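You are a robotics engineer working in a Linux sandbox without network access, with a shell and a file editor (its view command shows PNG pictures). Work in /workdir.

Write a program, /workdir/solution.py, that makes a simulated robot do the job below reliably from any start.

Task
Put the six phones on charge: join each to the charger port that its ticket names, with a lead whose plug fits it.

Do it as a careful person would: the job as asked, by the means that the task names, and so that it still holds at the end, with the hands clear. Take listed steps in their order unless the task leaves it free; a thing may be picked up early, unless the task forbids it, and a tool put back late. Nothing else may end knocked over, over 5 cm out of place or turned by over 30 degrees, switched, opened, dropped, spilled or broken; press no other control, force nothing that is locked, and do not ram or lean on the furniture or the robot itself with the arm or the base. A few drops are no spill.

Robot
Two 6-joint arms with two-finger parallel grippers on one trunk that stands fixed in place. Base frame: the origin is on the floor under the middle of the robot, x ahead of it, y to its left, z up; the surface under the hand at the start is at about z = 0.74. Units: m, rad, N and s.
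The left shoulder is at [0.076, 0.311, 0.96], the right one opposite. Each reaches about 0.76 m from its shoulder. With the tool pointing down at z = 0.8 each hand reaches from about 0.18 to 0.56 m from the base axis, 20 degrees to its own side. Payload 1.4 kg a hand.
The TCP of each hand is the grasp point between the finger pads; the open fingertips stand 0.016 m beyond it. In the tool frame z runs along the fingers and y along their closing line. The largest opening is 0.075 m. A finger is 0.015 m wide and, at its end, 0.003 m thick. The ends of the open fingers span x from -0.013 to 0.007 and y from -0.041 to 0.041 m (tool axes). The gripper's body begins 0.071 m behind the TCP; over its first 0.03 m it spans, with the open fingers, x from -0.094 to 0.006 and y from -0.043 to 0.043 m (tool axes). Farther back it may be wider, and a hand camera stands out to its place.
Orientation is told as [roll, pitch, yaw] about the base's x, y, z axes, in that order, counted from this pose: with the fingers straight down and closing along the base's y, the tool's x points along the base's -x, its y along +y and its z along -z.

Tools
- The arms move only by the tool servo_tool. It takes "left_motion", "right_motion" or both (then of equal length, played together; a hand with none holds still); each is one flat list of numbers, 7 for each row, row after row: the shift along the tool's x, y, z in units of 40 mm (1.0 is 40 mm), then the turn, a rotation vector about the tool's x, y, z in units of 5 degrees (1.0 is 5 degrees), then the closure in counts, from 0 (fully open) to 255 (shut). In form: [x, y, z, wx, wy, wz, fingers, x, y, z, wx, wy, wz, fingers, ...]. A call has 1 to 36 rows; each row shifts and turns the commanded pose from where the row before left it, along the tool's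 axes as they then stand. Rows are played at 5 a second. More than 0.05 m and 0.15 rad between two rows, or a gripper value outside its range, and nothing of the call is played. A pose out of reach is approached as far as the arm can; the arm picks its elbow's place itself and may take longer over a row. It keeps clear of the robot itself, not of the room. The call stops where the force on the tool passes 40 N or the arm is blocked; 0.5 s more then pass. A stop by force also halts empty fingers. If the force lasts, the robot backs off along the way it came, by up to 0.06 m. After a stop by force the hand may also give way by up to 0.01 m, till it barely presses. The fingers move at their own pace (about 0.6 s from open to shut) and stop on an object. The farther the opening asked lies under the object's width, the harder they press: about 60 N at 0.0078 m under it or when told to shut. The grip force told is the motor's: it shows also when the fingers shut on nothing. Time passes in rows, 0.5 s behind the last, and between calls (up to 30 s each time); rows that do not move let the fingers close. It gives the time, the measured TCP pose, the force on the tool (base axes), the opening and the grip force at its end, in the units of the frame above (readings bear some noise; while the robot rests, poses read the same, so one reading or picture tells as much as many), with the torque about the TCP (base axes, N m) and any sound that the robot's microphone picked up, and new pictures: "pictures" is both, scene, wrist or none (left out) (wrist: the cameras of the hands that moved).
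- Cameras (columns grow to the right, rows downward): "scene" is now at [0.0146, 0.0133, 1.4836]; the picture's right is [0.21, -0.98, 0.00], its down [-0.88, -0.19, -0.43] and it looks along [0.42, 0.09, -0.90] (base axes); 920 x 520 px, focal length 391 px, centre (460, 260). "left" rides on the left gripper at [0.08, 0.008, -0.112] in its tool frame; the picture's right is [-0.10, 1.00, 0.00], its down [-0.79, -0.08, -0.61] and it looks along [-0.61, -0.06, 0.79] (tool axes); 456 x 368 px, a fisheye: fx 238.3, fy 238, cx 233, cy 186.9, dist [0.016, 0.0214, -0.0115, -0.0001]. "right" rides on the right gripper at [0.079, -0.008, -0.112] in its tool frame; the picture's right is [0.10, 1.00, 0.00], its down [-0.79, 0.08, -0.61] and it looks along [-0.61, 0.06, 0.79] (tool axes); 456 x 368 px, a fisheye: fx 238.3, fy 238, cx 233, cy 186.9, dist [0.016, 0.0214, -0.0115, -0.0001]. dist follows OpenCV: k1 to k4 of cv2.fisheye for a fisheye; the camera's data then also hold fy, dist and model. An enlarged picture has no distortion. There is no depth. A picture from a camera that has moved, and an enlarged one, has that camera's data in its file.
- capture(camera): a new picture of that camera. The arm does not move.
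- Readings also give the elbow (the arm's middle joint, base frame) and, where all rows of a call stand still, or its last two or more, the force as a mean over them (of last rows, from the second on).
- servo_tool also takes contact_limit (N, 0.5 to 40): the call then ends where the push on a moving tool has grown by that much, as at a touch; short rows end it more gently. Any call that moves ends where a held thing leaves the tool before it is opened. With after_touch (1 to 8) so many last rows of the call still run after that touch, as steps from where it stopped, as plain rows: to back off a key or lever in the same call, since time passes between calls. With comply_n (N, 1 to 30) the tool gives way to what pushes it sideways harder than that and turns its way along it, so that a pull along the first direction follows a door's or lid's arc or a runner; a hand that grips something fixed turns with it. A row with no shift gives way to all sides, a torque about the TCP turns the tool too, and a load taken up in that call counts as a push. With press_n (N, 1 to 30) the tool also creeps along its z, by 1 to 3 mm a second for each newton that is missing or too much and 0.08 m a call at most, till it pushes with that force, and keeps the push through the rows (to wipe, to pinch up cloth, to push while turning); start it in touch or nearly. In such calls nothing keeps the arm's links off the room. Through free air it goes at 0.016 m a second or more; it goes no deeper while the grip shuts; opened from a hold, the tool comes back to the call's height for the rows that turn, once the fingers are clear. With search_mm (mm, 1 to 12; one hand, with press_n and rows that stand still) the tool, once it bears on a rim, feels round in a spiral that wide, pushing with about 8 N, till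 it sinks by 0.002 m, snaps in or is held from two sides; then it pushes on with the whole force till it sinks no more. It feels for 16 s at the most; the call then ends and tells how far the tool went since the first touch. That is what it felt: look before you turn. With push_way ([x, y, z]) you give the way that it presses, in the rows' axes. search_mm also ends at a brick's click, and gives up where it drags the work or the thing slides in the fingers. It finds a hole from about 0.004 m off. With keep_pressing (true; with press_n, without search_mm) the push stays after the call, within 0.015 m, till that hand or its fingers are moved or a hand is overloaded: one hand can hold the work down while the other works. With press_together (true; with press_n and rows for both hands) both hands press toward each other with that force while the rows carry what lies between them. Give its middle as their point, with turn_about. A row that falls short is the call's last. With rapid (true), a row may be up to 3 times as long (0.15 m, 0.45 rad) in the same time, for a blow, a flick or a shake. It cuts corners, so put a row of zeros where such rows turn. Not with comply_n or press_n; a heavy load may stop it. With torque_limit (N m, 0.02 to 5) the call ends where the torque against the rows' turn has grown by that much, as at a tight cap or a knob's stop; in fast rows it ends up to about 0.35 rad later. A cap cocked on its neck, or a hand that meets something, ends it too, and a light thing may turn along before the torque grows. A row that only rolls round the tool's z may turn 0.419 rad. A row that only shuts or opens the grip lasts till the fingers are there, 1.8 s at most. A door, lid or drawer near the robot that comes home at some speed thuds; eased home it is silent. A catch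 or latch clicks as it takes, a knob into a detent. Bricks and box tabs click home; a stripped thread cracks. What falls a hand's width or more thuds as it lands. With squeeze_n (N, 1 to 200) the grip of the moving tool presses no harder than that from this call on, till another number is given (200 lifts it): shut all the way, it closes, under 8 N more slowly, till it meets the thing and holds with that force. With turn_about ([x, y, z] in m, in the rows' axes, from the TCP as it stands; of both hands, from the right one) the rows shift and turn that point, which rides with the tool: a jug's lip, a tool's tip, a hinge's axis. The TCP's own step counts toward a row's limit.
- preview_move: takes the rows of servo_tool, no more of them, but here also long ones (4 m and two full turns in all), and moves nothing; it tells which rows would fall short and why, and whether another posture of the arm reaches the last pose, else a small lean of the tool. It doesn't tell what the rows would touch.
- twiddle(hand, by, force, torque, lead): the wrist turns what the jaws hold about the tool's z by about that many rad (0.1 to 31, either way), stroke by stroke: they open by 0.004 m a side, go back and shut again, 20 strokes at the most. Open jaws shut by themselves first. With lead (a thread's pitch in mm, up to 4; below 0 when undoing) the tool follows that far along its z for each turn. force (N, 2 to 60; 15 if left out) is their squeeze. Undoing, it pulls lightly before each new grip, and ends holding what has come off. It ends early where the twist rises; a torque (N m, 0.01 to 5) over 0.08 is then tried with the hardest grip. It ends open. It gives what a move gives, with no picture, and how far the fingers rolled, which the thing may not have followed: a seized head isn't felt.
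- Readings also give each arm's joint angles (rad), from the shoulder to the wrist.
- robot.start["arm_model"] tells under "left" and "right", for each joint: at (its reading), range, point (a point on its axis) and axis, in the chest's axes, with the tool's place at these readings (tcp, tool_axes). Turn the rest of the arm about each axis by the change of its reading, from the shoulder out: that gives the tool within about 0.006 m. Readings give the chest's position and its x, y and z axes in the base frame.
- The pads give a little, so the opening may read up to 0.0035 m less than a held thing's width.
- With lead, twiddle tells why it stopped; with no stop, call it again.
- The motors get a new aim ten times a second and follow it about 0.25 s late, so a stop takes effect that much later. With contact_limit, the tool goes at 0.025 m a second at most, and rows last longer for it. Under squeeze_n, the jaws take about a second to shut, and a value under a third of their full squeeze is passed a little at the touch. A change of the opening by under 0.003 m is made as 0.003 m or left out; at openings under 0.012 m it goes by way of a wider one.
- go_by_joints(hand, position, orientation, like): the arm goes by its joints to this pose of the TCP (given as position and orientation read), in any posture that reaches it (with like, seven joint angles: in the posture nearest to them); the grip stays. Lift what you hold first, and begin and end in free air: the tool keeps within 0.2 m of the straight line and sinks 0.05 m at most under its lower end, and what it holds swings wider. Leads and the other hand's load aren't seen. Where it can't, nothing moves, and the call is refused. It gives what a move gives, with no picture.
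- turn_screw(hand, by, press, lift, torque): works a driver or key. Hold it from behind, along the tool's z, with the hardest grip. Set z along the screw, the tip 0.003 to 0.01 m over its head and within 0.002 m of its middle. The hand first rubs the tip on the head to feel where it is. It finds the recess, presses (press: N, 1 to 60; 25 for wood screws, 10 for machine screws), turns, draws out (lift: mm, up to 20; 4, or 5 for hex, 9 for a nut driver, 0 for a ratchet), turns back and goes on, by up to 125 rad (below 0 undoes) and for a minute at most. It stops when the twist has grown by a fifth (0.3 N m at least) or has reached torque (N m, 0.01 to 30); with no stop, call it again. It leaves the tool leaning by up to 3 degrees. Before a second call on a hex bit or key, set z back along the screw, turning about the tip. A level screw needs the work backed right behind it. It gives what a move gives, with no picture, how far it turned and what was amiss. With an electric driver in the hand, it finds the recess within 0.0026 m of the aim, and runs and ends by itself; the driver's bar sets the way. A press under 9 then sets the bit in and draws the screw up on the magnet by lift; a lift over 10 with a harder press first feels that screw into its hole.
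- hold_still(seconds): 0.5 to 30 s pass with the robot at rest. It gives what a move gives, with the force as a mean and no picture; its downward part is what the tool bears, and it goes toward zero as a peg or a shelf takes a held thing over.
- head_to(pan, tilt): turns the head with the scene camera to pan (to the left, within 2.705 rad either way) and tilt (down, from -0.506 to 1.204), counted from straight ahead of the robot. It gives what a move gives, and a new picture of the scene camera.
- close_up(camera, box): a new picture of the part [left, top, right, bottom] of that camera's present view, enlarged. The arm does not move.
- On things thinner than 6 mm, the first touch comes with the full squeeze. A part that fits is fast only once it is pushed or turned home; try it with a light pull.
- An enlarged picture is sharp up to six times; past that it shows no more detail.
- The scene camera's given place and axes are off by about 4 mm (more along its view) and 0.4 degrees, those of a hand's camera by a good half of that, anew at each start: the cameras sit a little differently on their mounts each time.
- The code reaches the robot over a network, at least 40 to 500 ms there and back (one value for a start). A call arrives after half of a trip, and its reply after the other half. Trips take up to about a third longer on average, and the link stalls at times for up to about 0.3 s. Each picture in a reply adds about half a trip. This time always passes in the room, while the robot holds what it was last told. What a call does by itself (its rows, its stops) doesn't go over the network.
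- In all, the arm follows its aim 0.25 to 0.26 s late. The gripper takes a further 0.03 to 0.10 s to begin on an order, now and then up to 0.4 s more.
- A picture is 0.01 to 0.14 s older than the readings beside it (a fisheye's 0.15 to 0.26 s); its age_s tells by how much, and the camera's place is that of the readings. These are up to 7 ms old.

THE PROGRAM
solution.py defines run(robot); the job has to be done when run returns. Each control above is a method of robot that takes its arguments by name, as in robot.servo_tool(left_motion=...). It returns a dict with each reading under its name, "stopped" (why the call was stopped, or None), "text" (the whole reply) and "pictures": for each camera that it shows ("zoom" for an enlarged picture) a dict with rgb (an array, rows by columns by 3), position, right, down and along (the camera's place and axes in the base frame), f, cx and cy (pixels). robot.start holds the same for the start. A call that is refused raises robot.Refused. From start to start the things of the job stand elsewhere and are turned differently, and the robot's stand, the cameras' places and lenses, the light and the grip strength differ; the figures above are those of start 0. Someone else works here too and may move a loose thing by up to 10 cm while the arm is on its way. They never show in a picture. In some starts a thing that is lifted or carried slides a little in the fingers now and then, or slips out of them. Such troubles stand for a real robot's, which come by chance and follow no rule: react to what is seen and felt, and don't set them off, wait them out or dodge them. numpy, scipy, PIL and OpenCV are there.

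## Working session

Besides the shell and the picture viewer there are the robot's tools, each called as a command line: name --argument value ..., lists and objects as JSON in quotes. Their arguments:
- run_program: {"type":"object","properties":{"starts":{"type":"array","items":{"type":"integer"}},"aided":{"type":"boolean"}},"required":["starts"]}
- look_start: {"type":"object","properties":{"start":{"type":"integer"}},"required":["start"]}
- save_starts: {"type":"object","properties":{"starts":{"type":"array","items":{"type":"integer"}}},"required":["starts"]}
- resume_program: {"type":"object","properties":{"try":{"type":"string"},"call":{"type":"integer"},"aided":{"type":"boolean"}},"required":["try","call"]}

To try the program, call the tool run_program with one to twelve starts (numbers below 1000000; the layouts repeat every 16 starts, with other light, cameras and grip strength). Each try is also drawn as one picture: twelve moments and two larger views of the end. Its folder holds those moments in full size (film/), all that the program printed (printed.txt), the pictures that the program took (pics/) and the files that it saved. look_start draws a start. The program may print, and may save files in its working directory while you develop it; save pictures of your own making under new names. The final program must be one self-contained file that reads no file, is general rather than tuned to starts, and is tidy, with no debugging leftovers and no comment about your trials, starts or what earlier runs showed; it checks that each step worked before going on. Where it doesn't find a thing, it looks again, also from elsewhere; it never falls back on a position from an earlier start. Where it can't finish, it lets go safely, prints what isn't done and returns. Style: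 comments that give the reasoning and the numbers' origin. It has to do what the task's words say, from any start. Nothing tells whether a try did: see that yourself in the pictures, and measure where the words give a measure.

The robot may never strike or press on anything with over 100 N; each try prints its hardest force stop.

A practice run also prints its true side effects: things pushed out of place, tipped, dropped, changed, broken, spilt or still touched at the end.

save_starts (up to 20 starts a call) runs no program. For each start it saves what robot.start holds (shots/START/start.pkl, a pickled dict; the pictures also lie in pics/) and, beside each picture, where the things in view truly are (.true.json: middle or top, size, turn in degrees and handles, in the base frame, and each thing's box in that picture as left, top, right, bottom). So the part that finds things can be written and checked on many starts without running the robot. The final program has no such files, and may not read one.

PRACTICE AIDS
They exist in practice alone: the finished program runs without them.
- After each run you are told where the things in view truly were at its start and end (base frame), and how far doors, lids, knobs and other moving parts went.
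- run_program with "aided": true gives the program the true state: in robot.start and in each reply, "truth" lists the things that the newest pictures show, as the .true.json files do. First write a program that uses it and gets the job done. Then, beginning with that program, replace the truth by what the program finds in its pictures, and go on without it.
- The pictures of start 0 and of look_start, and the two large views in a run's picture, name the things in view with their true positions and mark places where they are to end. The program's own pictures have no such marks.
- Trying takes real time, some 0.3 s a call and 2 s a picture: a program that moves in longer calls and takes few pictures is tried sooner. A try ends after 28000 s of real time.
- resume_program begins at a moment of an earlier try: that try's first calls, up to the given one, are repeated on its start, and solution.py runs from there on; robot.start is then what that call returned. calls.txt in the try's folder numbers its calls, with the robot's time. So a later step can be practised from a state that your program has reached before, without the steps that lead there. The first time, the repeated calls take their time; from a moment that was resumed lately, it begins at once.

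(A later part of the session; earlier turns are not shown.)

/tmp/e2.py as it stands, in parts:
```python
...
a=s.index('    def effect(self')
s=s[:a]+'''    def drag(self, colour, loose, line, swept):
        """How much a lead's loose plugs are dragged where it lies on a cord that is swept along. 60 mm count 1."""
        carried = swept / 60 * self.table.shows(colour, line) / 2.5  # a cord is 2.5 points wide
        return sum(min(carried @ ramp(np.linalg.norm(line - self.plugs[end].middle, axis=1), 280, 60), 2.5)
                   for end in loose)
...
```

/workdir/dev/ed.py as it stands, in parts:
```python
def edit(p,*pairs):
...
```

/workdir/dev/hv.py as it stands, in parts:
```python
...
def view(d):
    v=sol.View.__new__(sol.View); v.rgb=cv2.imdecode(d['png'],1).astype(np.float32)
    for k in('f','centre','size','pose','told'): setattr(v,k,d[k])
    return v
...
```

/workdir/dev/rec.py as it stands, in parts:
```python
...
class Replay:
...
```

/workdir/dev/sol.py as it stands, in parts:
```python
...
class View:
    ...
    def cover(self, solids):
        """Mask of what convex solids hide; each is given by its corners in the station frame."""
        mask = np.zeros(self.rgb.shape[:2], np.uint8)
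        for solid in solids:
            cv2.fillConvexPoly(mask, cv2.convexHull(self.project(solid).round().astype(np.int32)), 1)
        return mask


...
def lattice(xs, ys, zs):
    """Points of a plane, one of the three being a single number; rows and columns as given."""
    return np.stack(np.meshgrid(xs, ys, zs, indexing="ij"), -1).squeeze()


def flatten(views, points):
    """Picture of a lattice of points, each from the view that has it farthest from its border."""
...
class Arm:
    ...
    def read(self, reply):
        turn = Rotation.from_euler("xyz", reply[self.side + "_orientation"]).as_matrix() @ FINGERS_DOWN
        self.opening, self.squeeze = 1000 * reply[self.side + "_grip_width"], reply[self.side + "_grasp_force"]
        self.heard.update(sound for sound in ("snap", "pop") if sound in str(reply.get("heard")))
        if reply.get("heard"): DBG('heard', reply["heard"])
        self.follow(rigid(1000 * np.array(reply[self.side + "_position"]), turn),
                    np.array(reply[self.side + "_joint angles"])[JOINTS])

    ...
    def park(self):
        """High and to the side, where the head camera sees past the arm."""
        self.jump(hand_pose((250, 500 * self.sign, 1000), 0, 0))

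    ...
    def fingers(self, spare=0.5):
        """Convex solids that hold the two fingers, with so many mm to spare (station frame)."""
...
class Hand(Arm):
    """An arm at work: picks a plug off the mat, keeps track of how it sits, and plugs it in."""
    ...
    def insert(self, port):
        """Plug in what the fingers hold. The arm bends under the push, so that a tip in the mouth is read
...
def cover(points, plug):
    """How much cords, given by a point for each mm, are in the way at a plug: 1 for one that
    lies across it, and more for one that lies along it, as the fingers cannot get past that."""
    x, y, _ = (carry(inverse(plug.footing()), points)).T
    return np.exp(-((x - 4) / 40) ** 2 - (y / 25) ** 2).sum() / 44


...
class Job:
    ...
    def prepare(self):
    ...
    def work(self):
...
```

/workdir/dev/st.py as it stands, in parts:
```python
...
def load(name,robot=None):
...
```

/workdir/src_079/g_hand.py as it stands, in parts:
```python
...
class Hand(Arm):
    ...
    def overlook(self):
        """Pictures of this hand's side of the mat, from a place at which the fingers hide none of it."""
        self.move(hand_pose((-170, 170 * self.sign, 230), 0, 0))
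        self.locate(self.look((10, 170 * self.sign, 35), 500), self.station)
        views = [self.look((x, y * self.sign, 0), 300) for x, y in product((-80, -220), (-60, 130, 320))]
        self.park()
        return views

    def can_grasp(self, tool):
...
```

```bash
cd /workdir && ls runs/080_start513/ov | head -5; ls runs/080_start513/ov | wc -l; ls runs/080_start513/ov | grep plan | tr '\n' ' '; cat > dev/plans.py <<'E'
import sys,glob,cv2,numpy as np
run=sys.argv[1].replace('s','_start'); a,b=int(sys.argv[2]),int(sys.argv[3]); x0,x1=(int(v) for v in sys.argv[4:6]) if len(sys.argv)>4 else (60,420)
ims=[]
for f in sorted(glob.glob(f'/workdir/runs/{run}/ov/*plan*')):
    n=int(f.split('/')[-1][:4])
    if a<=n<=b:
        im=cv2.imread(f)[50:340,x0:x1]; im=cv2.resize(im,None,fx=1.6,fy=1.6,interpolation=cv2.INTER_CUBIC); cv2.putText(im,str(n),(5,18),0,.6,(0,255,255),2); ims.append(im)
c=3; ims+=[ims[0]*0]*(-len(ims)%c)
cv2.imwrite('/workdir/v/a.png',np.vstack([np.hstack(ims[k:k+c]) for k in range(0,len(ims),c)]))
E
python3 dev/plans.py 080s513 385 600
```

```text
0011a_plan.jpg
0014a_loc.jpg
0016a_loc.jpg
0017a_loc.jpg
0017a_tip.jpg
197
0011a_plan.jpg 0047a_plan.jpg 0085a_plan.jpg 0126a_plan.jpg 0162a_plan.jpg 0202a_plan.jpg 0237a_plan.jpg 0276a_plan.jpg 0315a_plan.jpg 0349a_plan.jpg 0388a_plan.jpg 0426a_plan.jpg 0442a_plan.jpg 0462a_plan.jpg 0496a_plan.jpg 0525a_plan.jpg 0554a_plan.jpg 0590a_plan.jpg 0606a_plan.jpg 0626a_plan.jpg 0655a_plan.jpg 0684a_plan.jpg 0713a_plan.jpg 0742a_plan.jpg 0776a_plan.jpg 0792a_plan.jpg 0829a_plan.jpg 0845a_plan.jpg 0870a_plan.jpg 0904a_plan.jpg 
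```

View /workdir/v/a.png

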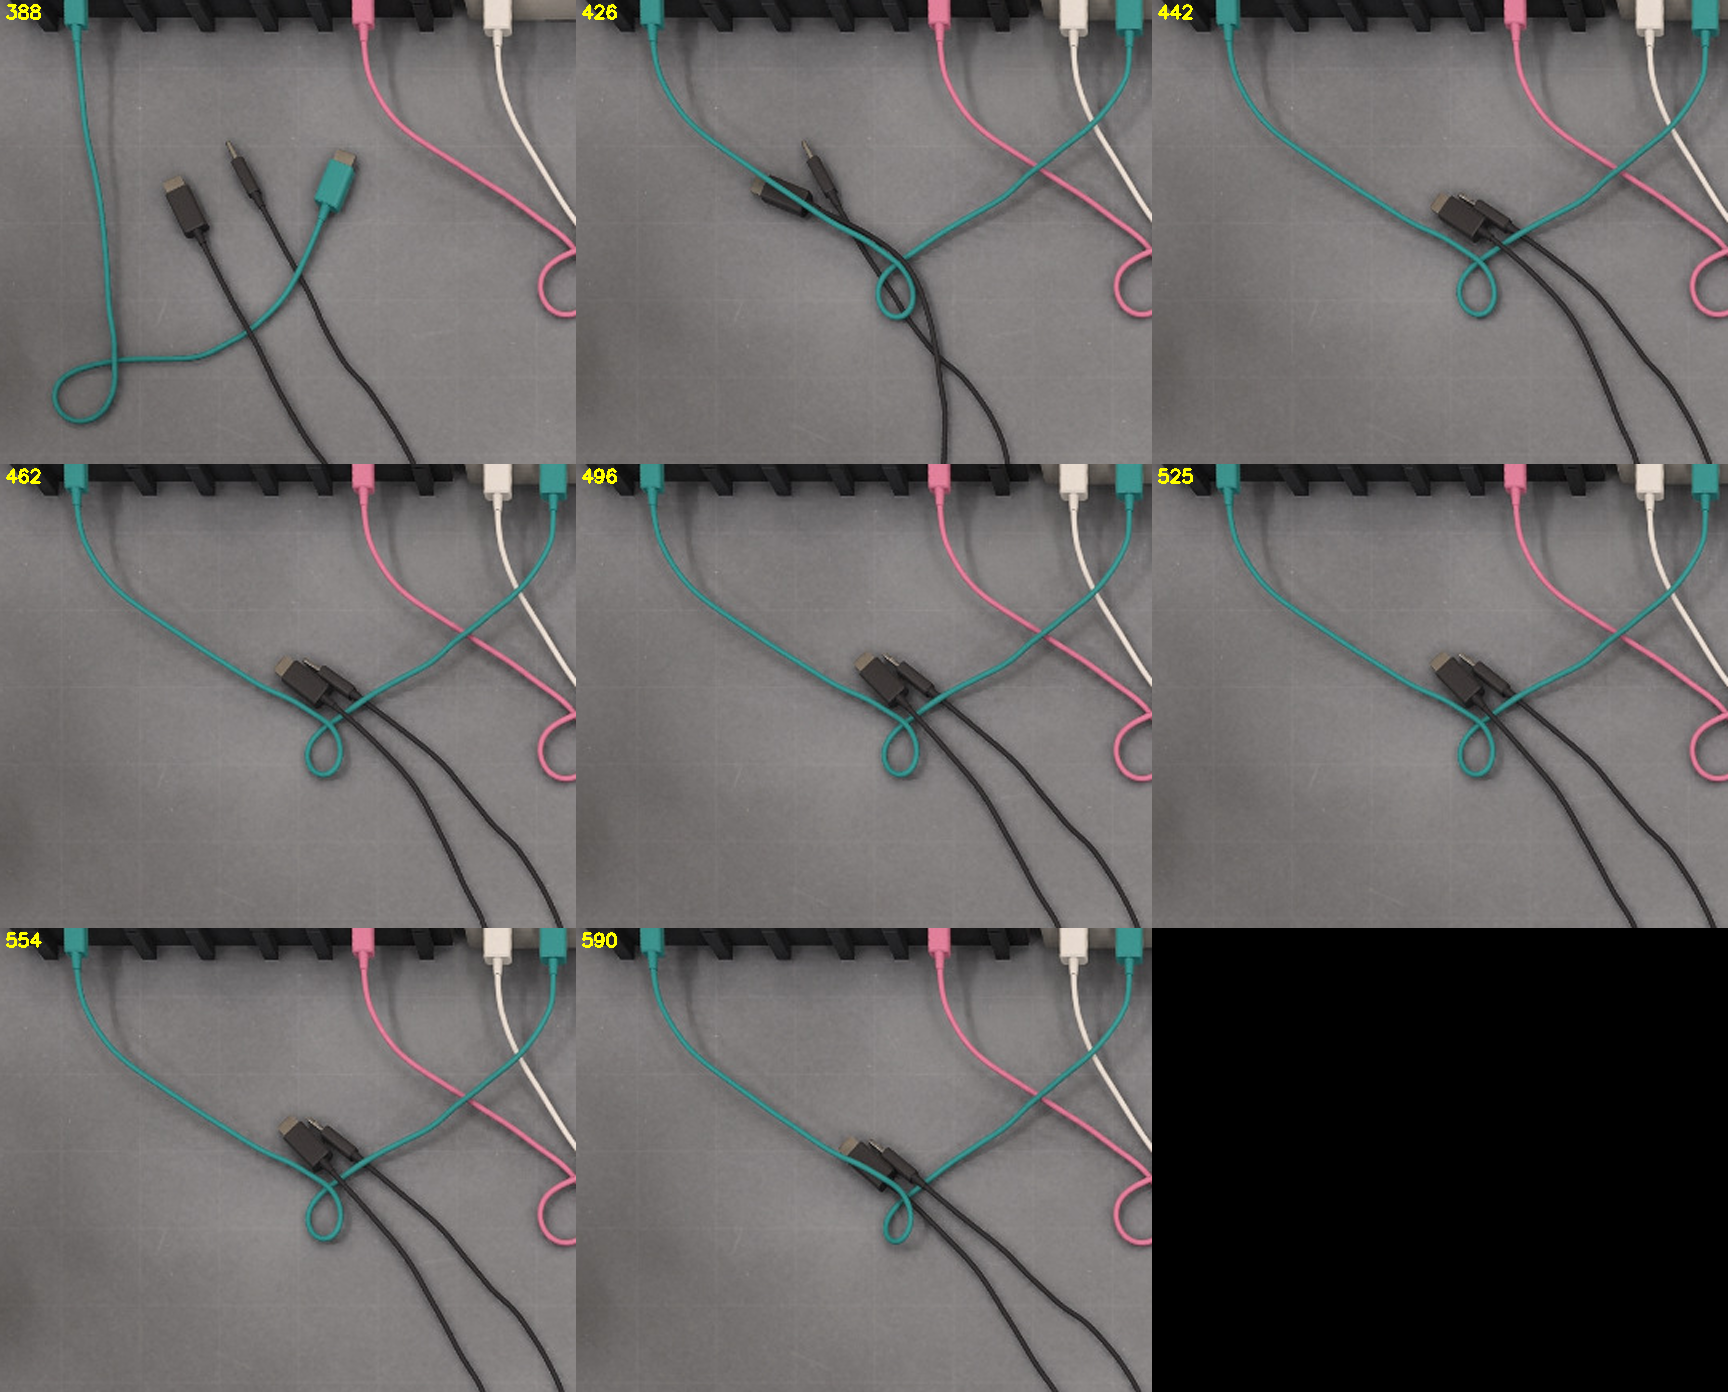

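```bash
cd /workdir && cat src/a_geom.py | sed -n 1,186p; grep -n "def fingers" -A22 src/e_arm.py; grep -n "def look" -A14 src/e_arm.py; grep -n "def park" -A14 src/e_arm.py
```

```text
"""Put six phones on charge.

The head camera finds the charger and the phones, reads the tickets, and after every step shows where
the leads lie. A hand takes a plug off the mat, sees with its own camera how the plug sits and where
the port is, rubs the tip over the port till it catches, and pushes till the catch is heard to snap.
A step that fails leaves the hand empty and parked, and the next look at the table decides what follows.

Lengths are in mm and angles in rad, unless said otherwise. Poses are 4 x 4 matrices. The station frame
has its origin on the mat under the middle of the charger's face, x into the charger, y to the left, z up.
"""
from collections import Counter
from contextlib import contextmanager, suppress
from copy import copy
from functools import cache
from itertools import permutations, product

import cv2
import numpy as np
from scipy import ndimage
from scipy.linalg import block_diag
from scipy.optimize import linear_sum_assignment
from scipy.spatial.distance import cdist
from scipy.spatial.transform import Rotation

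DEG = np.pi / 180
X, Y, Z = np.eye(3)


class Setback(Exception):
    """A step did not work out; the hand has to let go and the table be looked at anew."""


# ---------------------------------------------------------------- geometry

def rigid(shift=(0, 0, 0), turn=np.eye(3)):
    pose = np.eye(4)
    pose[:3, :3], pose[:3, 3] = turn, shift
    return pose


def turned(axis, angle):
    return rigid(turn=Rotation.from_rotvec(np.multiply(axis, angle)).as_matrix())


def motion(six):
    """The pose that a shift and a rotation vector stand for."""
    return rigid(six[:3], Rotation.from_rotvec(six[3:]).as_matrix())


def as_six(pose):
    return np.r_[pose[:3, 3], Rotation.from_matrix(pose[:3, :3]).as_rotvec()]


def inverse(pose):
    return rigid(-pose[:3, :3].T @ pose[:3, 3], pose[:3, :3].T)


def carry(pose, points):
    return np.asarray(points, float) @ pose[:3, :3].T + pose[:3, 3]


def between(start, end, part):
    """The pose so far along the straight way from start to end."""
    return start @ motion(as_six(inverse(start) @ end) * part)


def heading(pose):
    return np.arctan2(pose[1, 0], pose[0, 0])


def spread(mm, degrees):
    """Covariance of a pose from the standard deviations of its shifts and turns."""
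    return np.diag(np.r_[np.ones(3) * mm, np.ones(3) * degrees * DEG] ** 2)


def corners(xs, ys, zs):
    return np.array([(x, y, z) for x in xs for y in ys for z in zs], float)


# ---------------------------------------------------------------- pictures

class View:
    """A pinhole picture. `told` is the camera's pose as the robot gives it, `pose` the best
    guess of it in the station frame; its axes are the picture's right, down and along."""

    def __init__(self, picture, correction=np.eye(4)):
        self.rgb = picture["rgb"].astype(np.float32)
        self.f = picture["f"]
        self.centre = np.array([picture["cx"], picture["cy"]]) - 0.5
        self.size = np.array(self.rgb.shape[1::-1])
        self.told = camera_pose(picture)
        self.pose = correction @ self.told

    def pixels(self, seen):
        """Pixels of points given in the camera's frame."""
        return self.centre + self.f * seen[..., :2] / np.maximum(seen[..., 2:], 1.0)

    def project(self, points):
        return self.pixels(carry(inverse(self.pose), points))

    def inside(self, pixels, margin=0):
        return np.all((pixels >= margin) & (pixels <= self.size - 1 - margin), axis=-1)

    def cover(self, solids):
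        """Mask of what convex solids hide; each is given by its corners in the station frame."""
        mask = np.zeros(self.rgb.shape[:2], np.uint8)
        for solid in solids:
            cv2.fillConvexPoly(mask, cv2.convexHull(self.project(solid).round().astype(np.int32)), 1)
        return mask


def camera_pose(picture):
    axes = np.column_stack([picture["right"], picture["down"], picture["along"]])
    return rigid(1000 * np.asarray(picture["position"]), Rotation.from_matrix(axes).as_matrix())


def sample(image, pixels):
    pixels = pixels.astype(np.float32)
    return cv2.remap(image, pixels[..., 0], pixels[..., 1], cv2.INTER_LINEAR, borderMode=cv2.BORDER_REPLICATE)


def lattice(xs, ys, zs):
    """Points of a plane, one of the three being a single number; rows and columns as given."""
    return np.stack(np.meshgrid(xs, ys, zs, indexing="ij"), -1).squeeze()


def flatten(views, points):
    """Picture of a lattice of points, each from the view that has it farthest from its border."""
    image = np.zeros(points.shape[:2] + (3,), np.float32)
    best = np.zeros(points.shape[:2])
    for view in views:
        pixels = view.project(points)
        room = np.minimum(pixels, view.size - 1 - pixels).min(-1)
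        image[room > best] = sample(view.rgb, pixels)[room > best]
        best = np.maximum(best, room)
    return image


def profiles(image, pixels, normals, reach):
    """The image along each normal, in steps of a pixel, averaged a little along the edge."""
    line = pixels[:, None] + normals[:, None] * np.arange(-reach, reach + 1)[:, None]
    side = normals[:, None, ::-1] * (1, -1)
    return np.mean([sample(image, line + side * k) for k in (-1.5, 0, 1.5)], axis=0)


def steepest(slope, fit_to_be_edge, reach):
    """Offset of the steepest allowed place within reach of each profile's middle; nan for none."""
    offsets = np.arange(slope.shape[1]) - slope.shape[1] // 2
    before, after = np.roll(slope, 1, 1), np.roll(slope, -1, 1)
    peak = (slope >= before) & (slope > after) & fit_to_be_edge & (np.abs(offsets) <= reach)
    worth = np.where(peak, slope / (1 + (offsets / reach) ** 2), 0)
    at = np.arange(len(slope)), worth.argmax(1)
    vertex = (before[at] - after[at]) / np.minimum(2 * (before[at] + after[at] - 2 * slope[at]), -1e-6)
    return np.where(worth[at] > 0, offsets[at[1]] + vertex, np.nan)


def fit_pose(view, guess, doubt, outline, find, reaches, noise, change=np.zeros(6)):
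    """Fit a thing's edges to a picture, by robust least squares with the guess as a prior.

    guess: the thing's pose in the camera's frame; doubt: its covariance, in the thing's frame.
    outline(pose) gives points on edges (thing's frame), their normals in the picture and tags;
    find(pixels, normals, tags, reach) how far along its normal each edge is seen.
    reaches: how far to look in each round (mm); noise: the error of one such sighting (mm).
    Returns the correction of the guess, its covariance, the points and which of them agree.
    """
    # A seventh unknown is how far blur and glare push all edges outwards.
    prior, change = np.linalg.inv(block_diag(doubt, 0.08 ** 2)), np.r_[change, 0]
    for reach in reaches:
        pose = guess @ motion(change[:6])
        points, normals, tags = outline(pose)
        if len(points) == 0:
            return change[:6], doubt, points, np.zeros(0, bool)
        seen = carry(pose, points)
        scale = view.f / seen[:, 2]
        offsets = find(view.pixels(seen), normals, tags, max(2, round(reach * np.median(scale))))
        found = np.isfinite(offsets)
        across = np.c_[normals, -np.sum(normals * seen[:, :2], 1) / seen[:, 2]] @ pose[:3, :3]
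        slopes = np.c_[across, np.cross(points, across), np.ones(len(points))]
        wanted = np.nan_to_num(offsets) / scale + slopes[:, :6] @ change[:6]
        fine = max(0.15, 0.5 / np.median(scale))  # neither model nor picture is better than this
        for width in np.maximum(fine, reach * np.array([1, 0.5, 0.3, 0.2, 0.2])):
            weights = found / (1 + ((wanted - slopes @ change) / width) ** 2) / noise ** 2
            known = prior + slopes.T @ (slopes * weights[:, None])
            change = np.linalg.solve(known, slopes.T @ (weights * wanted))
    agree = found & (np.abs(wanted - slopes @ change) < 2.5 * fine)
    return change[:6], np.linalg.inv(known)[:6, :6], points, agree
245:    def fingers(self, spare=0.5):
246-        """Convex solids that hold the two fingers, with so many mm to spare (station frame)."""
247-        pose, solids = self.pose, []
248-        for sign in (1, -1):
249-            levels = [corners((front, 6.5), sign * (self.opening / 2 + np.array([0.5 - spare, thick + spare])), [z])
250-                      for front, thick, z in FINGER + np.outer((1, 0, 0, 0), Z * spare)]
251-            solids += [carry(pose, np.vstack(levels[k:k + 2])) for k in range(3)]
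252-        return solids
253-
254-    def locate(self, view, station, hidden=(), least=25, least_share=0.55):
255-        """Correct the arm's model by the station's edges in a picture just taken, if enough of them fit."""
256-        before = self.camera(self.errors)
257-        slopes = np.transpose([as_six(self.camera(self.errors + step) @ inverse(before)) / 1e-5
258-                               for step in 1e-5 * np.eye(30)])
259-        doubt = slopes @ self.doubt @ slopes.T
260-        spare = 0.5 if self.doubt[MOUNT, MOUNT][0, 0] < 1 else 4  # wider till the camera's mount is known
261-        left, count, share = station.locate(view, doubt, self.fingers(spare) + list(hidden))
262-        good = count >= least and share > least_share
263-        if good:
264-            gain = self.doubt @ slopes.T @ np.linalg.inv(doubt)
265-            for _ in range(3):  # the first corrections are too large to be linear
266-                self.errors = self.errors + gain @ as_six(view.pose @ inverse(self.camera(self.errors)))
267-            self.doubt = self.doubt - gain @ (doubt - left) @ gain.T
230:    def look(self, point, width):
231-        """An enlarged picture from the hand's camera that is about so many mm wide at a point."""
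232-        seen = carry(inverse(self.camera(self.errors)), point)
233-        lens, size = self.lens, np.array(self.lens["rgb"].shape[1::-1])
234-        angle = np.arctan2(np.linalg.norm(seen[:2]), seen[2])
235-        radius = lens["f"] * angle * (1 + np.dot(lens["dist"], angle ** np.arange(2, 10, 2)))
236-        middle = (lens["cx"], lens["cy"]) + radius * seen[:2] / np.linalg.norm(seen[:2])
237-        half = np.clip(lens["f"] * np.arctan(width / 2 / np.linalg.norm(seen)), size[0] / 12, size[1] / 2)
238-        middle = np.clip(middle, half, size - half)
239-        reply = self.robot.close_up(camera=self.side, box=[int(v) for v in np.r_[middle - half, middle + half]])
240-        view = View(reply["pictures"]["zoom"])
241-        self.follow(view.told @ inverse(self.mount), self.joints)
242-        view.pose = self.camera(self.errors)
243-        return view
244-
223:    def park(self):
224-        """High and to the side, where the head camera sees past the arm."""
225-        self.jump(hand_pose((250, 500 * self.sign, 1000), 0, 0))
226-
227-    def camera(self, errors):
228-        return self.true_pose(errors) @ self.mount @ motion(errors[MOUNT])
229-
230-    def look(self, point, width):
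231-        """An enlarged picture from the hand's camera that is about so many mm wide at a point."""
232-        seen = carry(inverse(self.camera(self.errors)), point)
233-        lens, size = self.lens, np.array(self.lens["rgb"].shape[1::-1])
234-        angle = np.arctan2(np.linalg.norm(seen[:2]), seen[2])
235-        radius = lens["f"] * angle * (1 + np.dot(lens["dist"], angle ** np.arange(2, 10, 2)))
236-        middle = (lens["cx"], lens["cy"]) + radius * seen[:2] / np.linalg.norm(seen[:2])
237-        half = np.clip(lens["f"] * np.arctan(width / 2 / np.linalg.norm(seen)), size[0] / 12, size[1] / 2)
```

```bash
cd /workdir && cat dev/rec.py; cat > dev/overl.py <<'E'
"""usage: overl.py module run  -> sheets of the hands' overlook plans with the sightings"""
import sys,importlib,os; sys.path.insert(0,'/workdir/dev')
import numpy as np, rec, cv2
M=importlib.import_module(sys.argv[1]); M.DBG=lambda *a:None; M.SHOW=lambda *a:None
R=rec.Replay(sys.argv[2]); job=M.Job(R); ims=[]; stop=int(sys.argv[3])
import pickle
keep=[]
def overlook(self,_f=M.Hand.overlook):
    look=self.look; fs=[]
    def lk(*a,**k):
        v=look(*a,**k); fs.append(self.fingers()); return v
    self.look=lk
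    try: views=_f(self)
    finally: del self.look
    keep.append((R.n,self.side,views,fs[-1]))
    if R.n>stop:
        pickle.dump((keep,job.head.station),open('dev/overl.pkl','wb')); sys.exit()
    return views
M.Hand.overlook=overlook
job.prepare(); job.work()
E
time python3 dev/overl.py sol runs/080_start513 530
```

```text
"""Recorder / replayer of robot calls (development only)."""
import pickle, cv2, numpy as np
def pack(r):
    r=dict(r); ps={}
    for k,p in (r.get('pictures') or {}).items():
        p=dict(p); p['rgb']=cv2.imencode('.png',np.ascontiguousarray(p['rgb']),[cv2.IMWRITE_PNG_COMPRESSION,1])[1].tobytes(); ps[k]=p
    r['pictures']=ps; return r
def unpack(r):
    r=dict(r); ps={}
    for k,p in r['pictures'].items():
        p=dict(p); p['rgb']=cv2.imdecode(np.frombuffer(p['rgb'],np.uint8),1); ps[k]=p
    r['pictures']=ps; return r
class Rec:
    def __init__(s,robot):
        s.robot=robot; s.start=robot.start; s.Refused=robot.Refused; s.f=open('rec.pkl','wb'); s.n=0; s.last=robot.start
        pickle.dump(('start',{},pack(robot.start)),s.f)
    def __getattr__(s,name):
        def call(**kw):
            r=getattr(s.robot,name)(**kw); s.n+=1; s.last=r
            pickle.dump((name,kw,pack(r)),s.f); s.f.flush(); return r
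        return call
def load(run):
    out=[]
    with open(run+'/rec.pkl','rb') as f:
        while True:
            try: out.append(pickle.load(f))
            except EOFError: return out
class Replay:
    class Refused(Exception): pass
    def __init__(s,run): s.log=load(run); s.start=unpack(s.log[0][2]); s.n=0; s.last=s.start
    def __getattr__(s,name):
        def call(**kw):
            s.n+=1
            if s.n>=len(s.log): raise SystemExit('end of record')
            if s.log[s.n][0]!=name: raise SystemExit(f'diverged at {s.n}: {name} vs {s.log[s.n][0]}')
            s.last=unpack(s.log[s.n][2]); return s.last
        return call
real	1m3.072s
user	1m3.695s
sys	0m0.847s
```

```bash
cd /workdir && grep -n "^FINGER" src/e_arm.py && cat > dev/overl2.py <<'E'
import sys,pickle; sys.path.insert(0,'/workdir/dev')
import sol as M, numpy as np, cv2
from sol import *
M.DBG=lambda *a:None; M.SHOW=lambda *a:None
keep,station=pickle.load(open('dev/overl.pkl','rb')); ims=[]
for n,side,views,fs in keep[-3:-1]:
    P=lattice(np.arange(-330.0, 60), np.arange(-460.0, 460), 5)
    im=flatten(views,P).clip(0,255).astype(np.uint8)
    vs=[copy(v) for v in views]
    for v in vs: v.rgb=np.repeat(v.cover(fs)[...,None],3,2).astype(np.float32)
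    m=(flatten(vs,P)[...,0]>.5).astype(np.uint8); cv2.drawContours(im,cv2.findContours(m,cv2.RETR_LIST,cv2.CHAIN_APPROX_NONE)[0],-1,(255,255,0),1)
    ims.append(im[::-1,::-1,::-1])
cv2.imwrite('v/a.png',cv2.resize(np.vstack(ims),None,fx=1.5,fy=1.5))
E
python3 dev/overl2.py
```

```text
6:FINGERS_DOWN = np.diag([-1.0, 1, -1])
12:FINGERTIP = np.array([5.8, 0, 16.0])  # the fingers end at their rear edge (tool frame)
14:FINGER = np.array([(1, 3.6, 16), (-22, 8.5, -3), (-30, 13, -14), (-85, 45, -70)])
```

View /workdir/v/a.png

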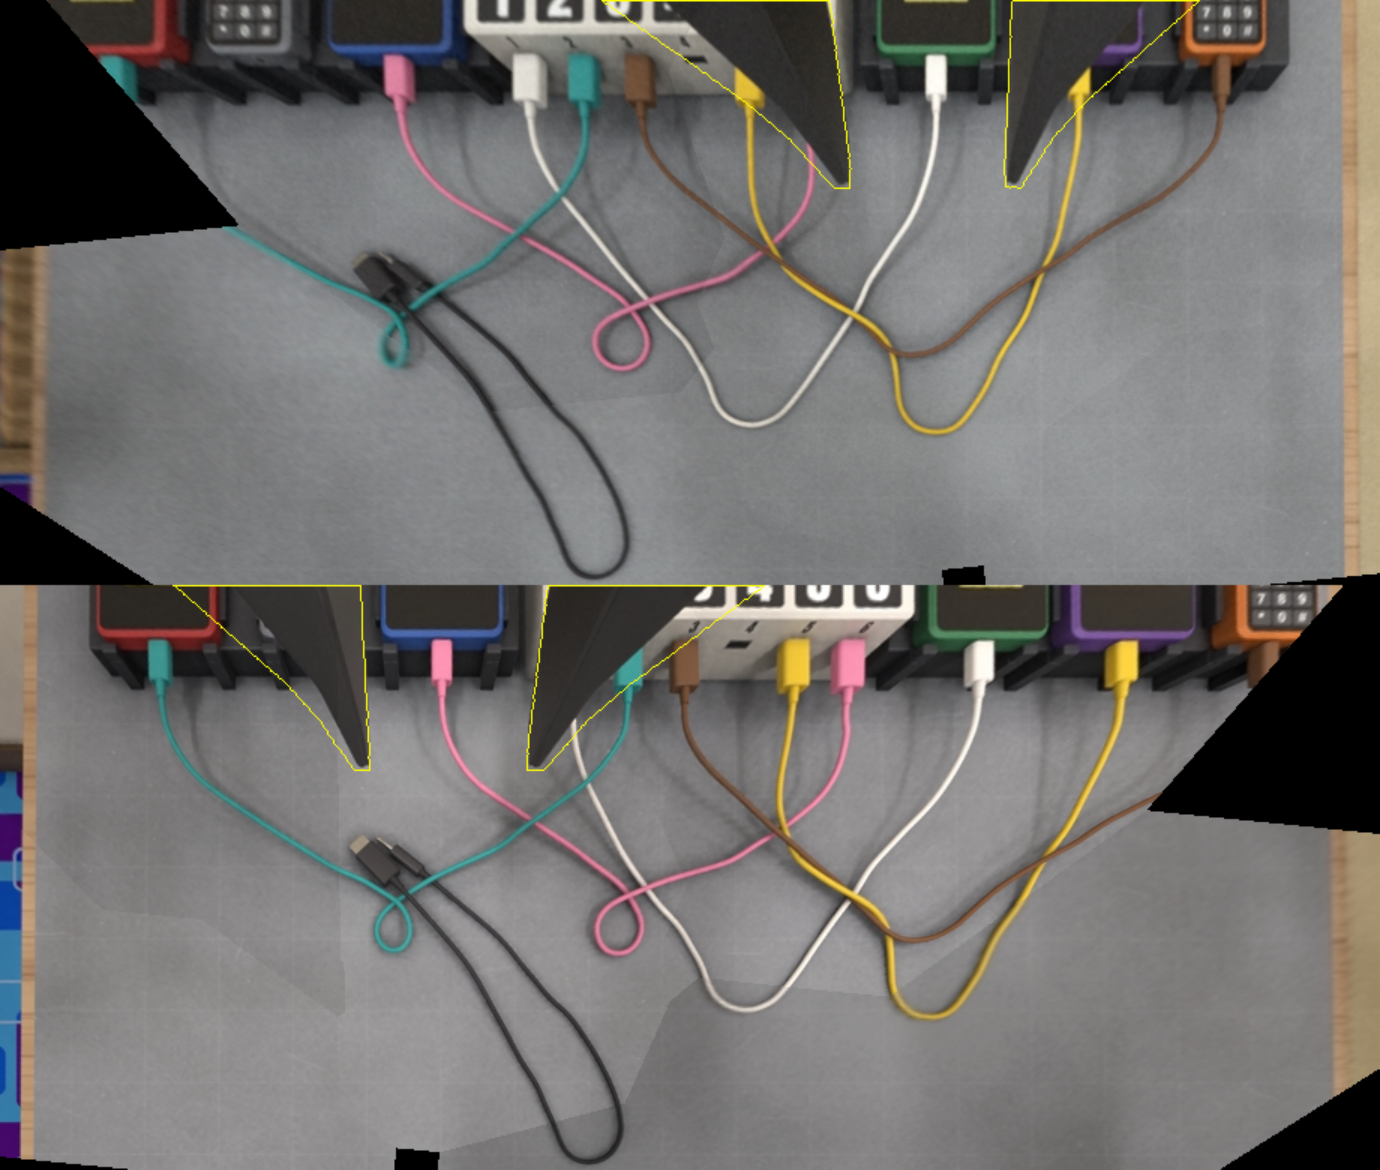

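```bash
cd /workdir && python3 - <<'E'
import sys; sys.path.insert(0,'dev')
from ed import edit
edit('g_hand.py',('''        """Pictures of this hand's side of the mat, from a place at which the fingers hide none of it."""
''','''        """Pictures of this hand's side of the mat. The fingers, which would pass for black plugs, are blanked."""
'''),('''        self.park()
        return views
''','''        for view in views:
            view.rgb[view.cover(self.fingers(1)) > 0] = 0
        self.park()
        return views
'''))
E
python3 dev/build.py; grep -E 'NOTE tow|grip |SETBACK|MOVE black' runs/080_start481/log.txt | awk -F'[][]' '$2>=285' | cut -c1-130 | head -70; python3 dev/plans.py 080s481 560 925
```

```text
[285] MOVE black wide plug [-113.  267.] 67 charger port 4 ['l'] q1.19 land 0 slide 35 room -2  
[285] NOTE tow right [-211.  174.] [ -3. -80.] -12 
[292] NOTE tow grip 3.1 8.3
[301] MOVE black wide plug [-143.  173.] -128 charger port 4 ['l'] q0.74 land 18 slide 9 room 1  HOLD0/14
[313] grip 2.9 9.4
[313] SETBACK the fingers closed on something else than the black wide plug
[321] MOVE black wide plug [-134.  214.] 63 charger port 4 ['l'] q1.13 land 0 slide 34 room -2  
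[331] grip 22.8 58.6
[331] SETBACK the fingers closed on something else than the black wide plug
[357] MOVE black wide plug [-148.  224.] 64 charger port 4 ['l'] q0.95 land 0 slide 35 room -2  
[357] NOTE tow right [-187.  161.] [-71. -37.] 4 
[364] NOTE tow grip 1.9 0.1
[365] SETBACK the fingers did not close on one cord
[372] MOVE black wide plug [-142.  201.] 57 charger port 4 ['l'] q1.15 land -42 slide 54 room 5  
[381] SETBACK the black wide plug is not where it was seen
[406] MOVE black wide plug [-45. 223.] -152 charger port 4 ['l'] q0.81 land 0 slide 0 room 7 REVERSED 
[410] SETBACK the black wide plug is not where it was seen
[427] grip 14.6 57.8
[462] grip 14.6 57.5
[497] grip 11.0 56.2
[536] grip 7.2 57.7
[560] MOVE black pin plug [-141.  222.] 66 phone 2 from the left ['l'] q0.90 land 0 slide 37 room -2  
[560] NOTE tow right [-187.  179.] [-58. -55.] 6 
[567] NOTE tow grip 1.9 0.2
[568] SETBACK the fingers did not close on one cord
[593] MOVE black pin plug [-141.  222.] 62 phone 2 from the left ['l'] q0.86 land 0 slide 37 room -2  
[593] NOTE tow left [-201.  159.] [-42. -68.] 4 
[600] NOTE tow grip 2.6 9.2
[609] MOVE black pin plug [-155.  179.] 55 phone 2 from the left ['l', 'r'] q1.35 land -39 slide 60 room 7  
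[621] grip 0.0 44.3
[621] SETBACK the fingers closed on something else than the black pin plug
[629] MOVE black pin plug [-145.  193.] 57 phone 2 from the left ['l', 'r'] q1.27 land 0 slide 0 room -2  
[629] NOTE tow left [-164.  163.] [-21. -40.] 16 
[636] NOTE tow grip 2.9 4.5
[654] MOVE black pin plug [-173.  164.] 87 phone 2 from the left ['l', 'r'] q1.10 land -9 slide 16 room 7  HOLD0/-14
[666] grip 7.2 58.1
[681] MOVE black pin plug [-123.  202.] 43 phone 2 from the left ['l'] q1.46 land 0 slide 0 room 3  
[691] grip 7.2 57.6
[724] MOVE black wide plug [-161.  203.] 26 charger port 4 ['l'] q1.23 land -39 slide 62 room 7  
[724] NOTE tow left [-199.  185.] [-11. -44.] 9 DANGLE
[731] NOTE tow grip 3.8 0.2
[732] SETBACK the fingers did not close on one cord
[748] MOVE black wide plug [-157.  203.] 26 charger port 4 ['l'] q1.17 land 0 slide 35 room -2  
[748] NOTE tow left [-209.  178.] [-21. -40.] 8 
[755] NOTE tow grip 0.0 46.1
[756] SETBACK the fingers did not close on one cord
[772] MOVE black wide plug [-158.  204.] 28 charger port 4 ['l'] q1.09 land -42 slide 65 room 7  
[784] grip 14.6 58.0
[791] SETBACK a cord is caught on the black wide plug
[798] MOVE black wide plug [-158.  206.] 32 charger port 4 ['l'] q1.09 land 0 slide 35 room -2  
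[798] NOTE tow left [-212.  163.] [-21. -40.] 5 DANGLE
[805] NOTE tow grip 2.9 10.0
[832] MOVE black wide plug [-189.  178.] 19 charger port 4 [] q1.03 land -18 slide 39 room 7  
[832] NOTE tow left [-233.  149.] [ 39. -23.] 3 
[839] NOTE tow grip 2.9 8.6
[848] MOVE black wide plug [-176.  175.] 40 charger port 4 ['l', 'r'] q1.24 land 0 slide 35 room -2  
[858] grip 14.9 57.9
[863] SETBACK a cord is caught on the black wide plug
[888] MOVE black wide plug [-178.  183.] 37 charger port 4 ['l', 'r'] q0.87 land -27 slide 47 room 7  
[888] NOTE tow right [-221.  136.] [ 41. -20.] 5 DANGLE
[895] NOTE tow grip 2.9 5.6
[922] MOVE black wide plug [-182.  190.] 65 charger port 4 ['l', 'r'] q1.18 land 0 slide 35 room -2  
[922] NOTE tow left [-198.  155.] [-19. -41.] 4 
[929] NOTE tow grip 2.9 9.3
[938] MOVE black wide plug [-205.  151.] 61 charger port 4 ['l', 'r'] q1.29 land 0 slide 2 room 7  
[948] grip 14.9 57.4
```

View /workdir/v/a.png

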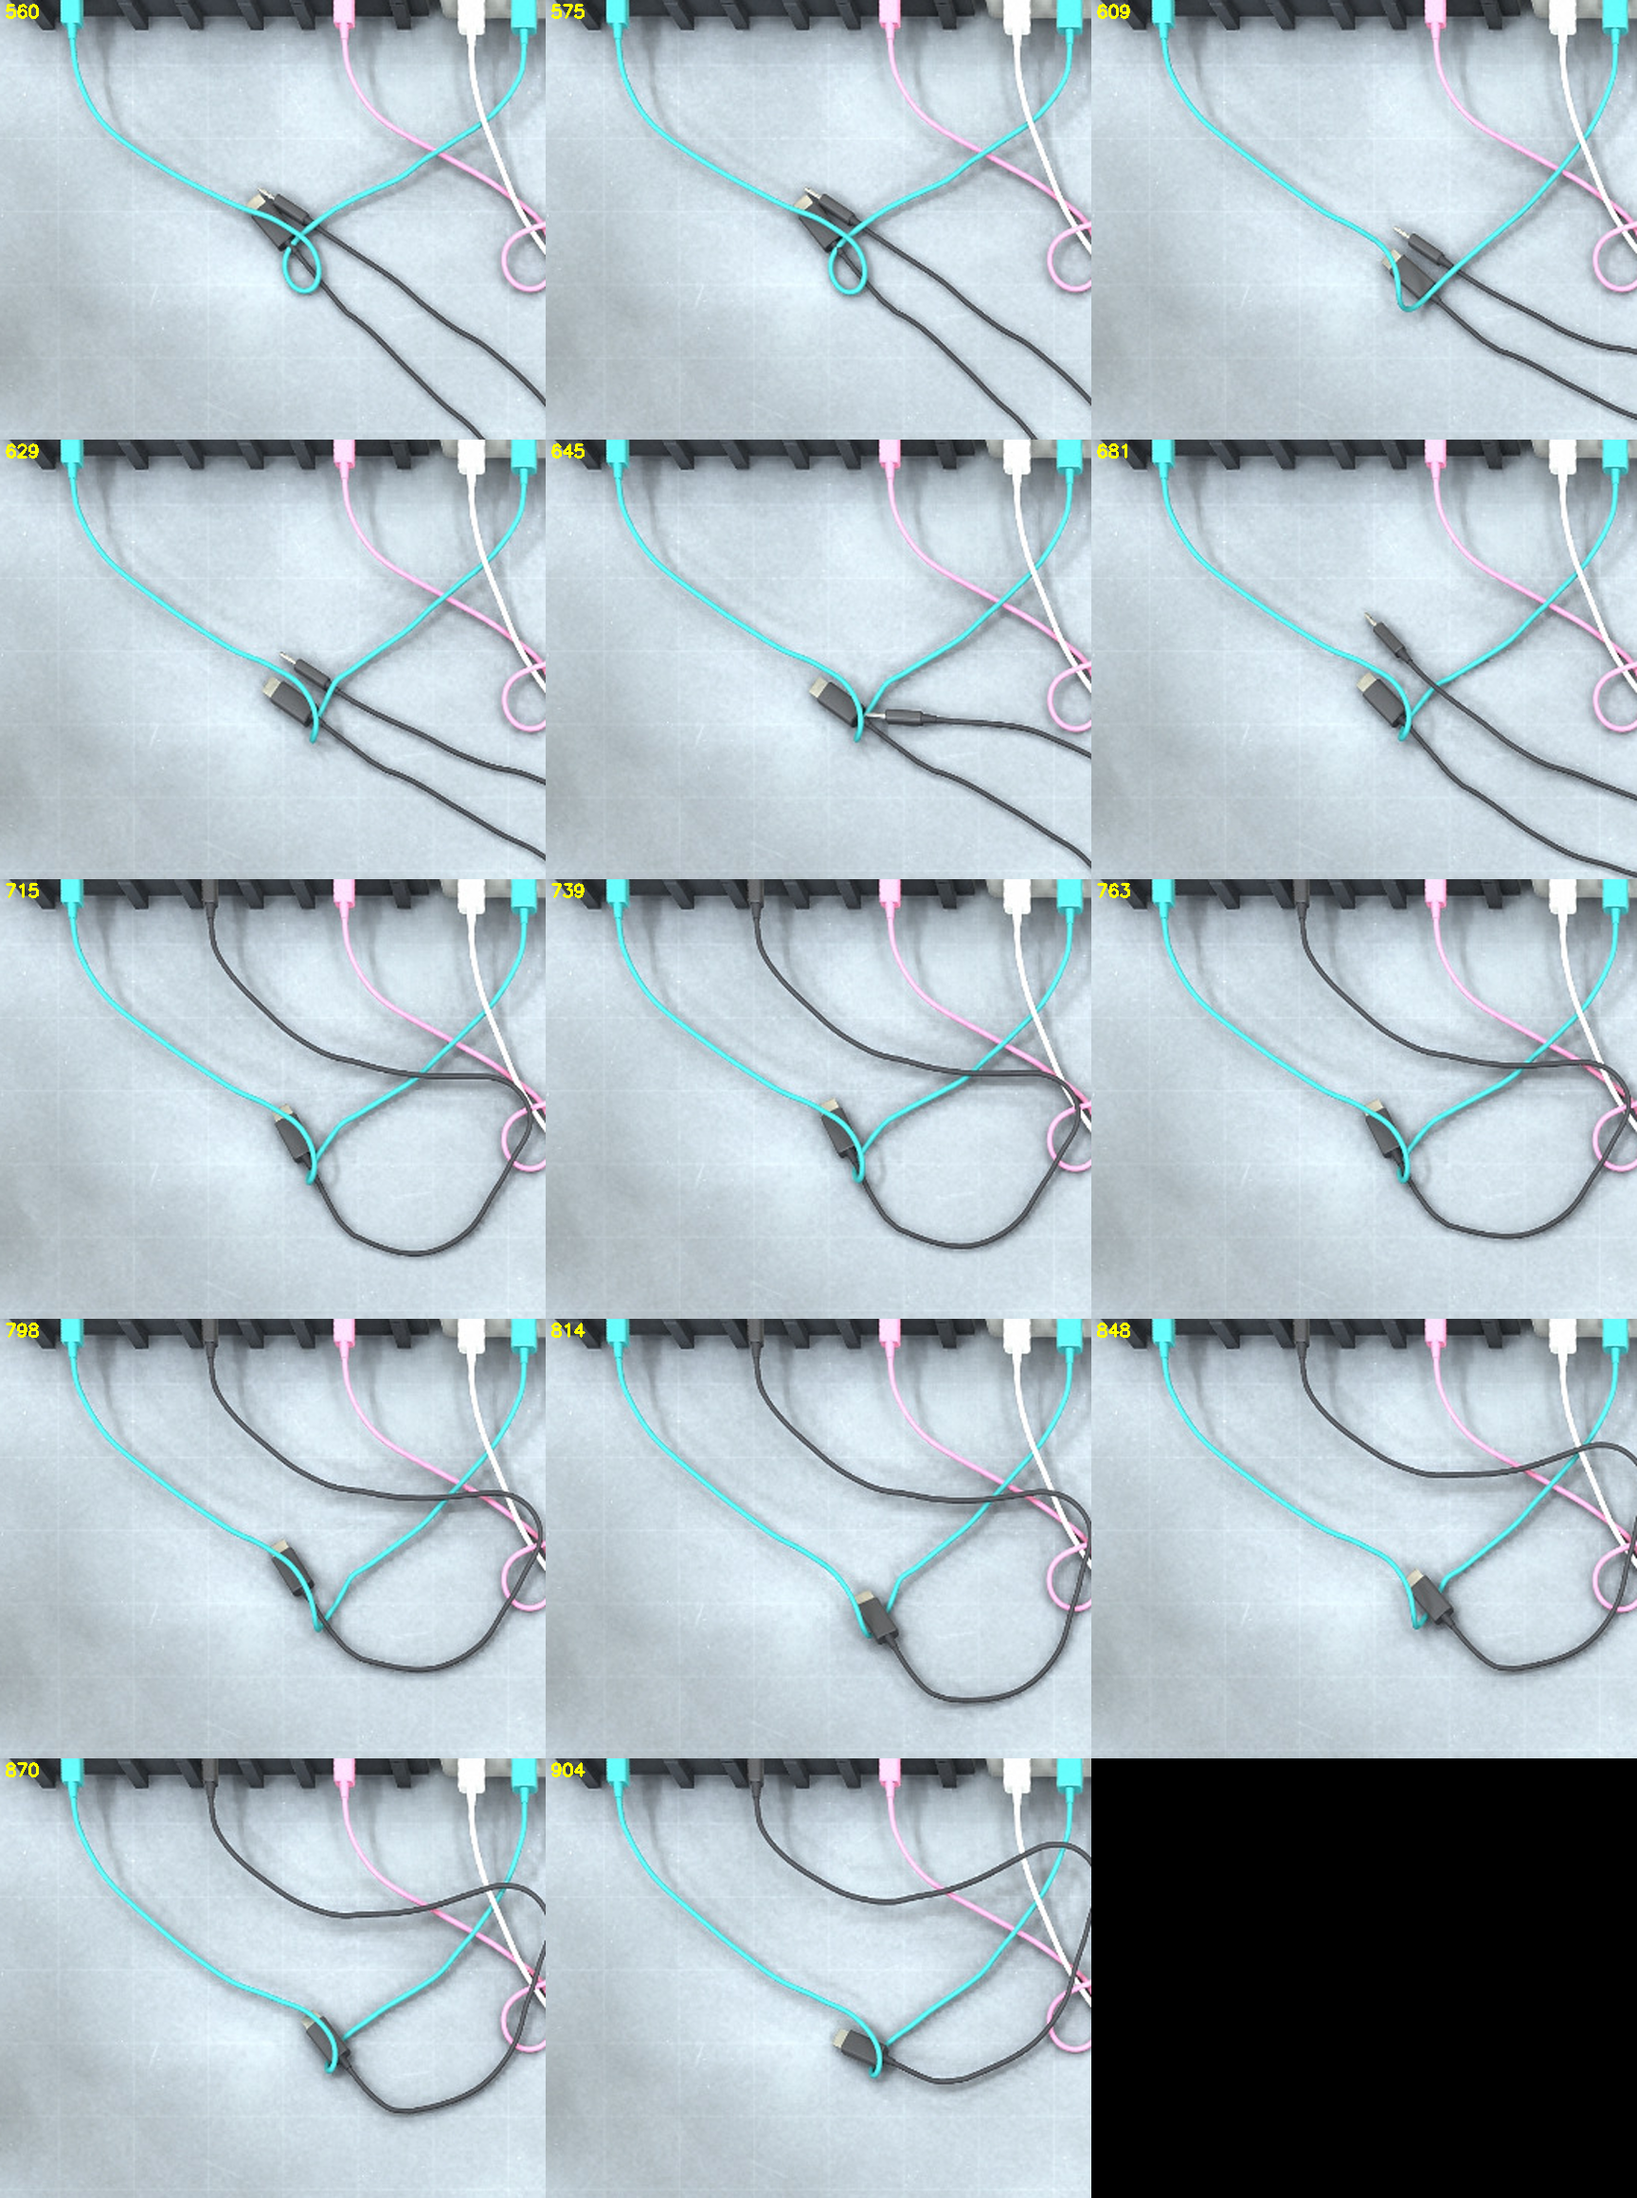

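```bash
cd /workdir && cat > dev/orders.py <<'E'
import sys,glob,re
L=[int(a) for a in sys.argv[1].split(',')]; lo=int(sys.argv[2])
for d in sorted(glob.glob('runs/*_start*')):
    r,s=re.match(r'runs/(\d+)_start(\d+)',d).groups()
    if int(s)%16 not in L or int(r)<lo: continue
    try: t=open(d+'/log.txt').read()
    except: continue
    o=''
    for m in re.finditer(r'MOVE (\w+) (\w+) plug',t):
        c={'black':'k','brown':'b'}.get(m[1],m[1][0]); o+=c.upper() if m[2]=='wide' else c
    n=re.findall(r'^\[(\d+)\]',t,re.M)
    print(int(s)%16,r,s,o,n[-1] if n else '', re.findall(r'DONE \d+',t))
E
python3 dev/orders.py 1 45; grep -E '\] plan' runs/080_start513/log.txt | head -12
```

```text
1 048 113 wWYbyBPptkTK 508 ['DONE 12']
1 048 97 wWYbyBPptkTKK 515 ['DONE 12']
1 055 177 wWPptkTKYbyB 499 ['DONE 12']
1 061 321 wWPptTBYybKKKKk 554 ['DONE 12']
1 065 337 PpWwYytTKKKKKKkkbB 617 ['DONE 12']
1 069 385 WwPpYBybtTKKk 515 ['DONE 12']
1 069 401 WwPpYBybtTKKKKKKkkkKK 705 ['DONE 12']
1 077 433 WwPpYBybtTKKKKKKkkk 682 ['DONE 12']
1 077 449 WwPpYBybtTKKk 513 ['DONE 12']
1 077 465 WwPpYBybtTKKKKk 587 ['DONE 12']
1 078 481  39 ['DONE 0']
1 078 497 WwPpYBybtTKKKk 572 ['DONE 12']
1 080 481 PptTWwKKKKKKYBybkkkkkkKKKKKKKKK 978 ['DONE 12']
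1 080 513 WwPpYBybtTKKKKKKkkkkkkKKKkkk 904 ['DONE 12']
[47] plan WwPpYBybtTKk 8.4 kept 0.0
[85] plan wYBybPptTKk 8.5 kept 8.5
[126] plan YBybPptTKk 8.6 kept 8.6
[162] plan pYBybtTKk 6.9 kept 6.9
[202] plan YBybtTKk 6.9 kept 6.9
[237] plan ytTKkbB 7.4 kept 8.6
[276] plan ybtTKk 7.2 kept 7.2
[315] plan btTKk 4.7 kept 4.7
[349] plan tTKk 3.7 kept 3.7
[388] plan TKk 2.6 kept 2.6
[426] plan Kk 5.4 kept 5.4
[442] plan Kk 3.9 kept 3.9
```

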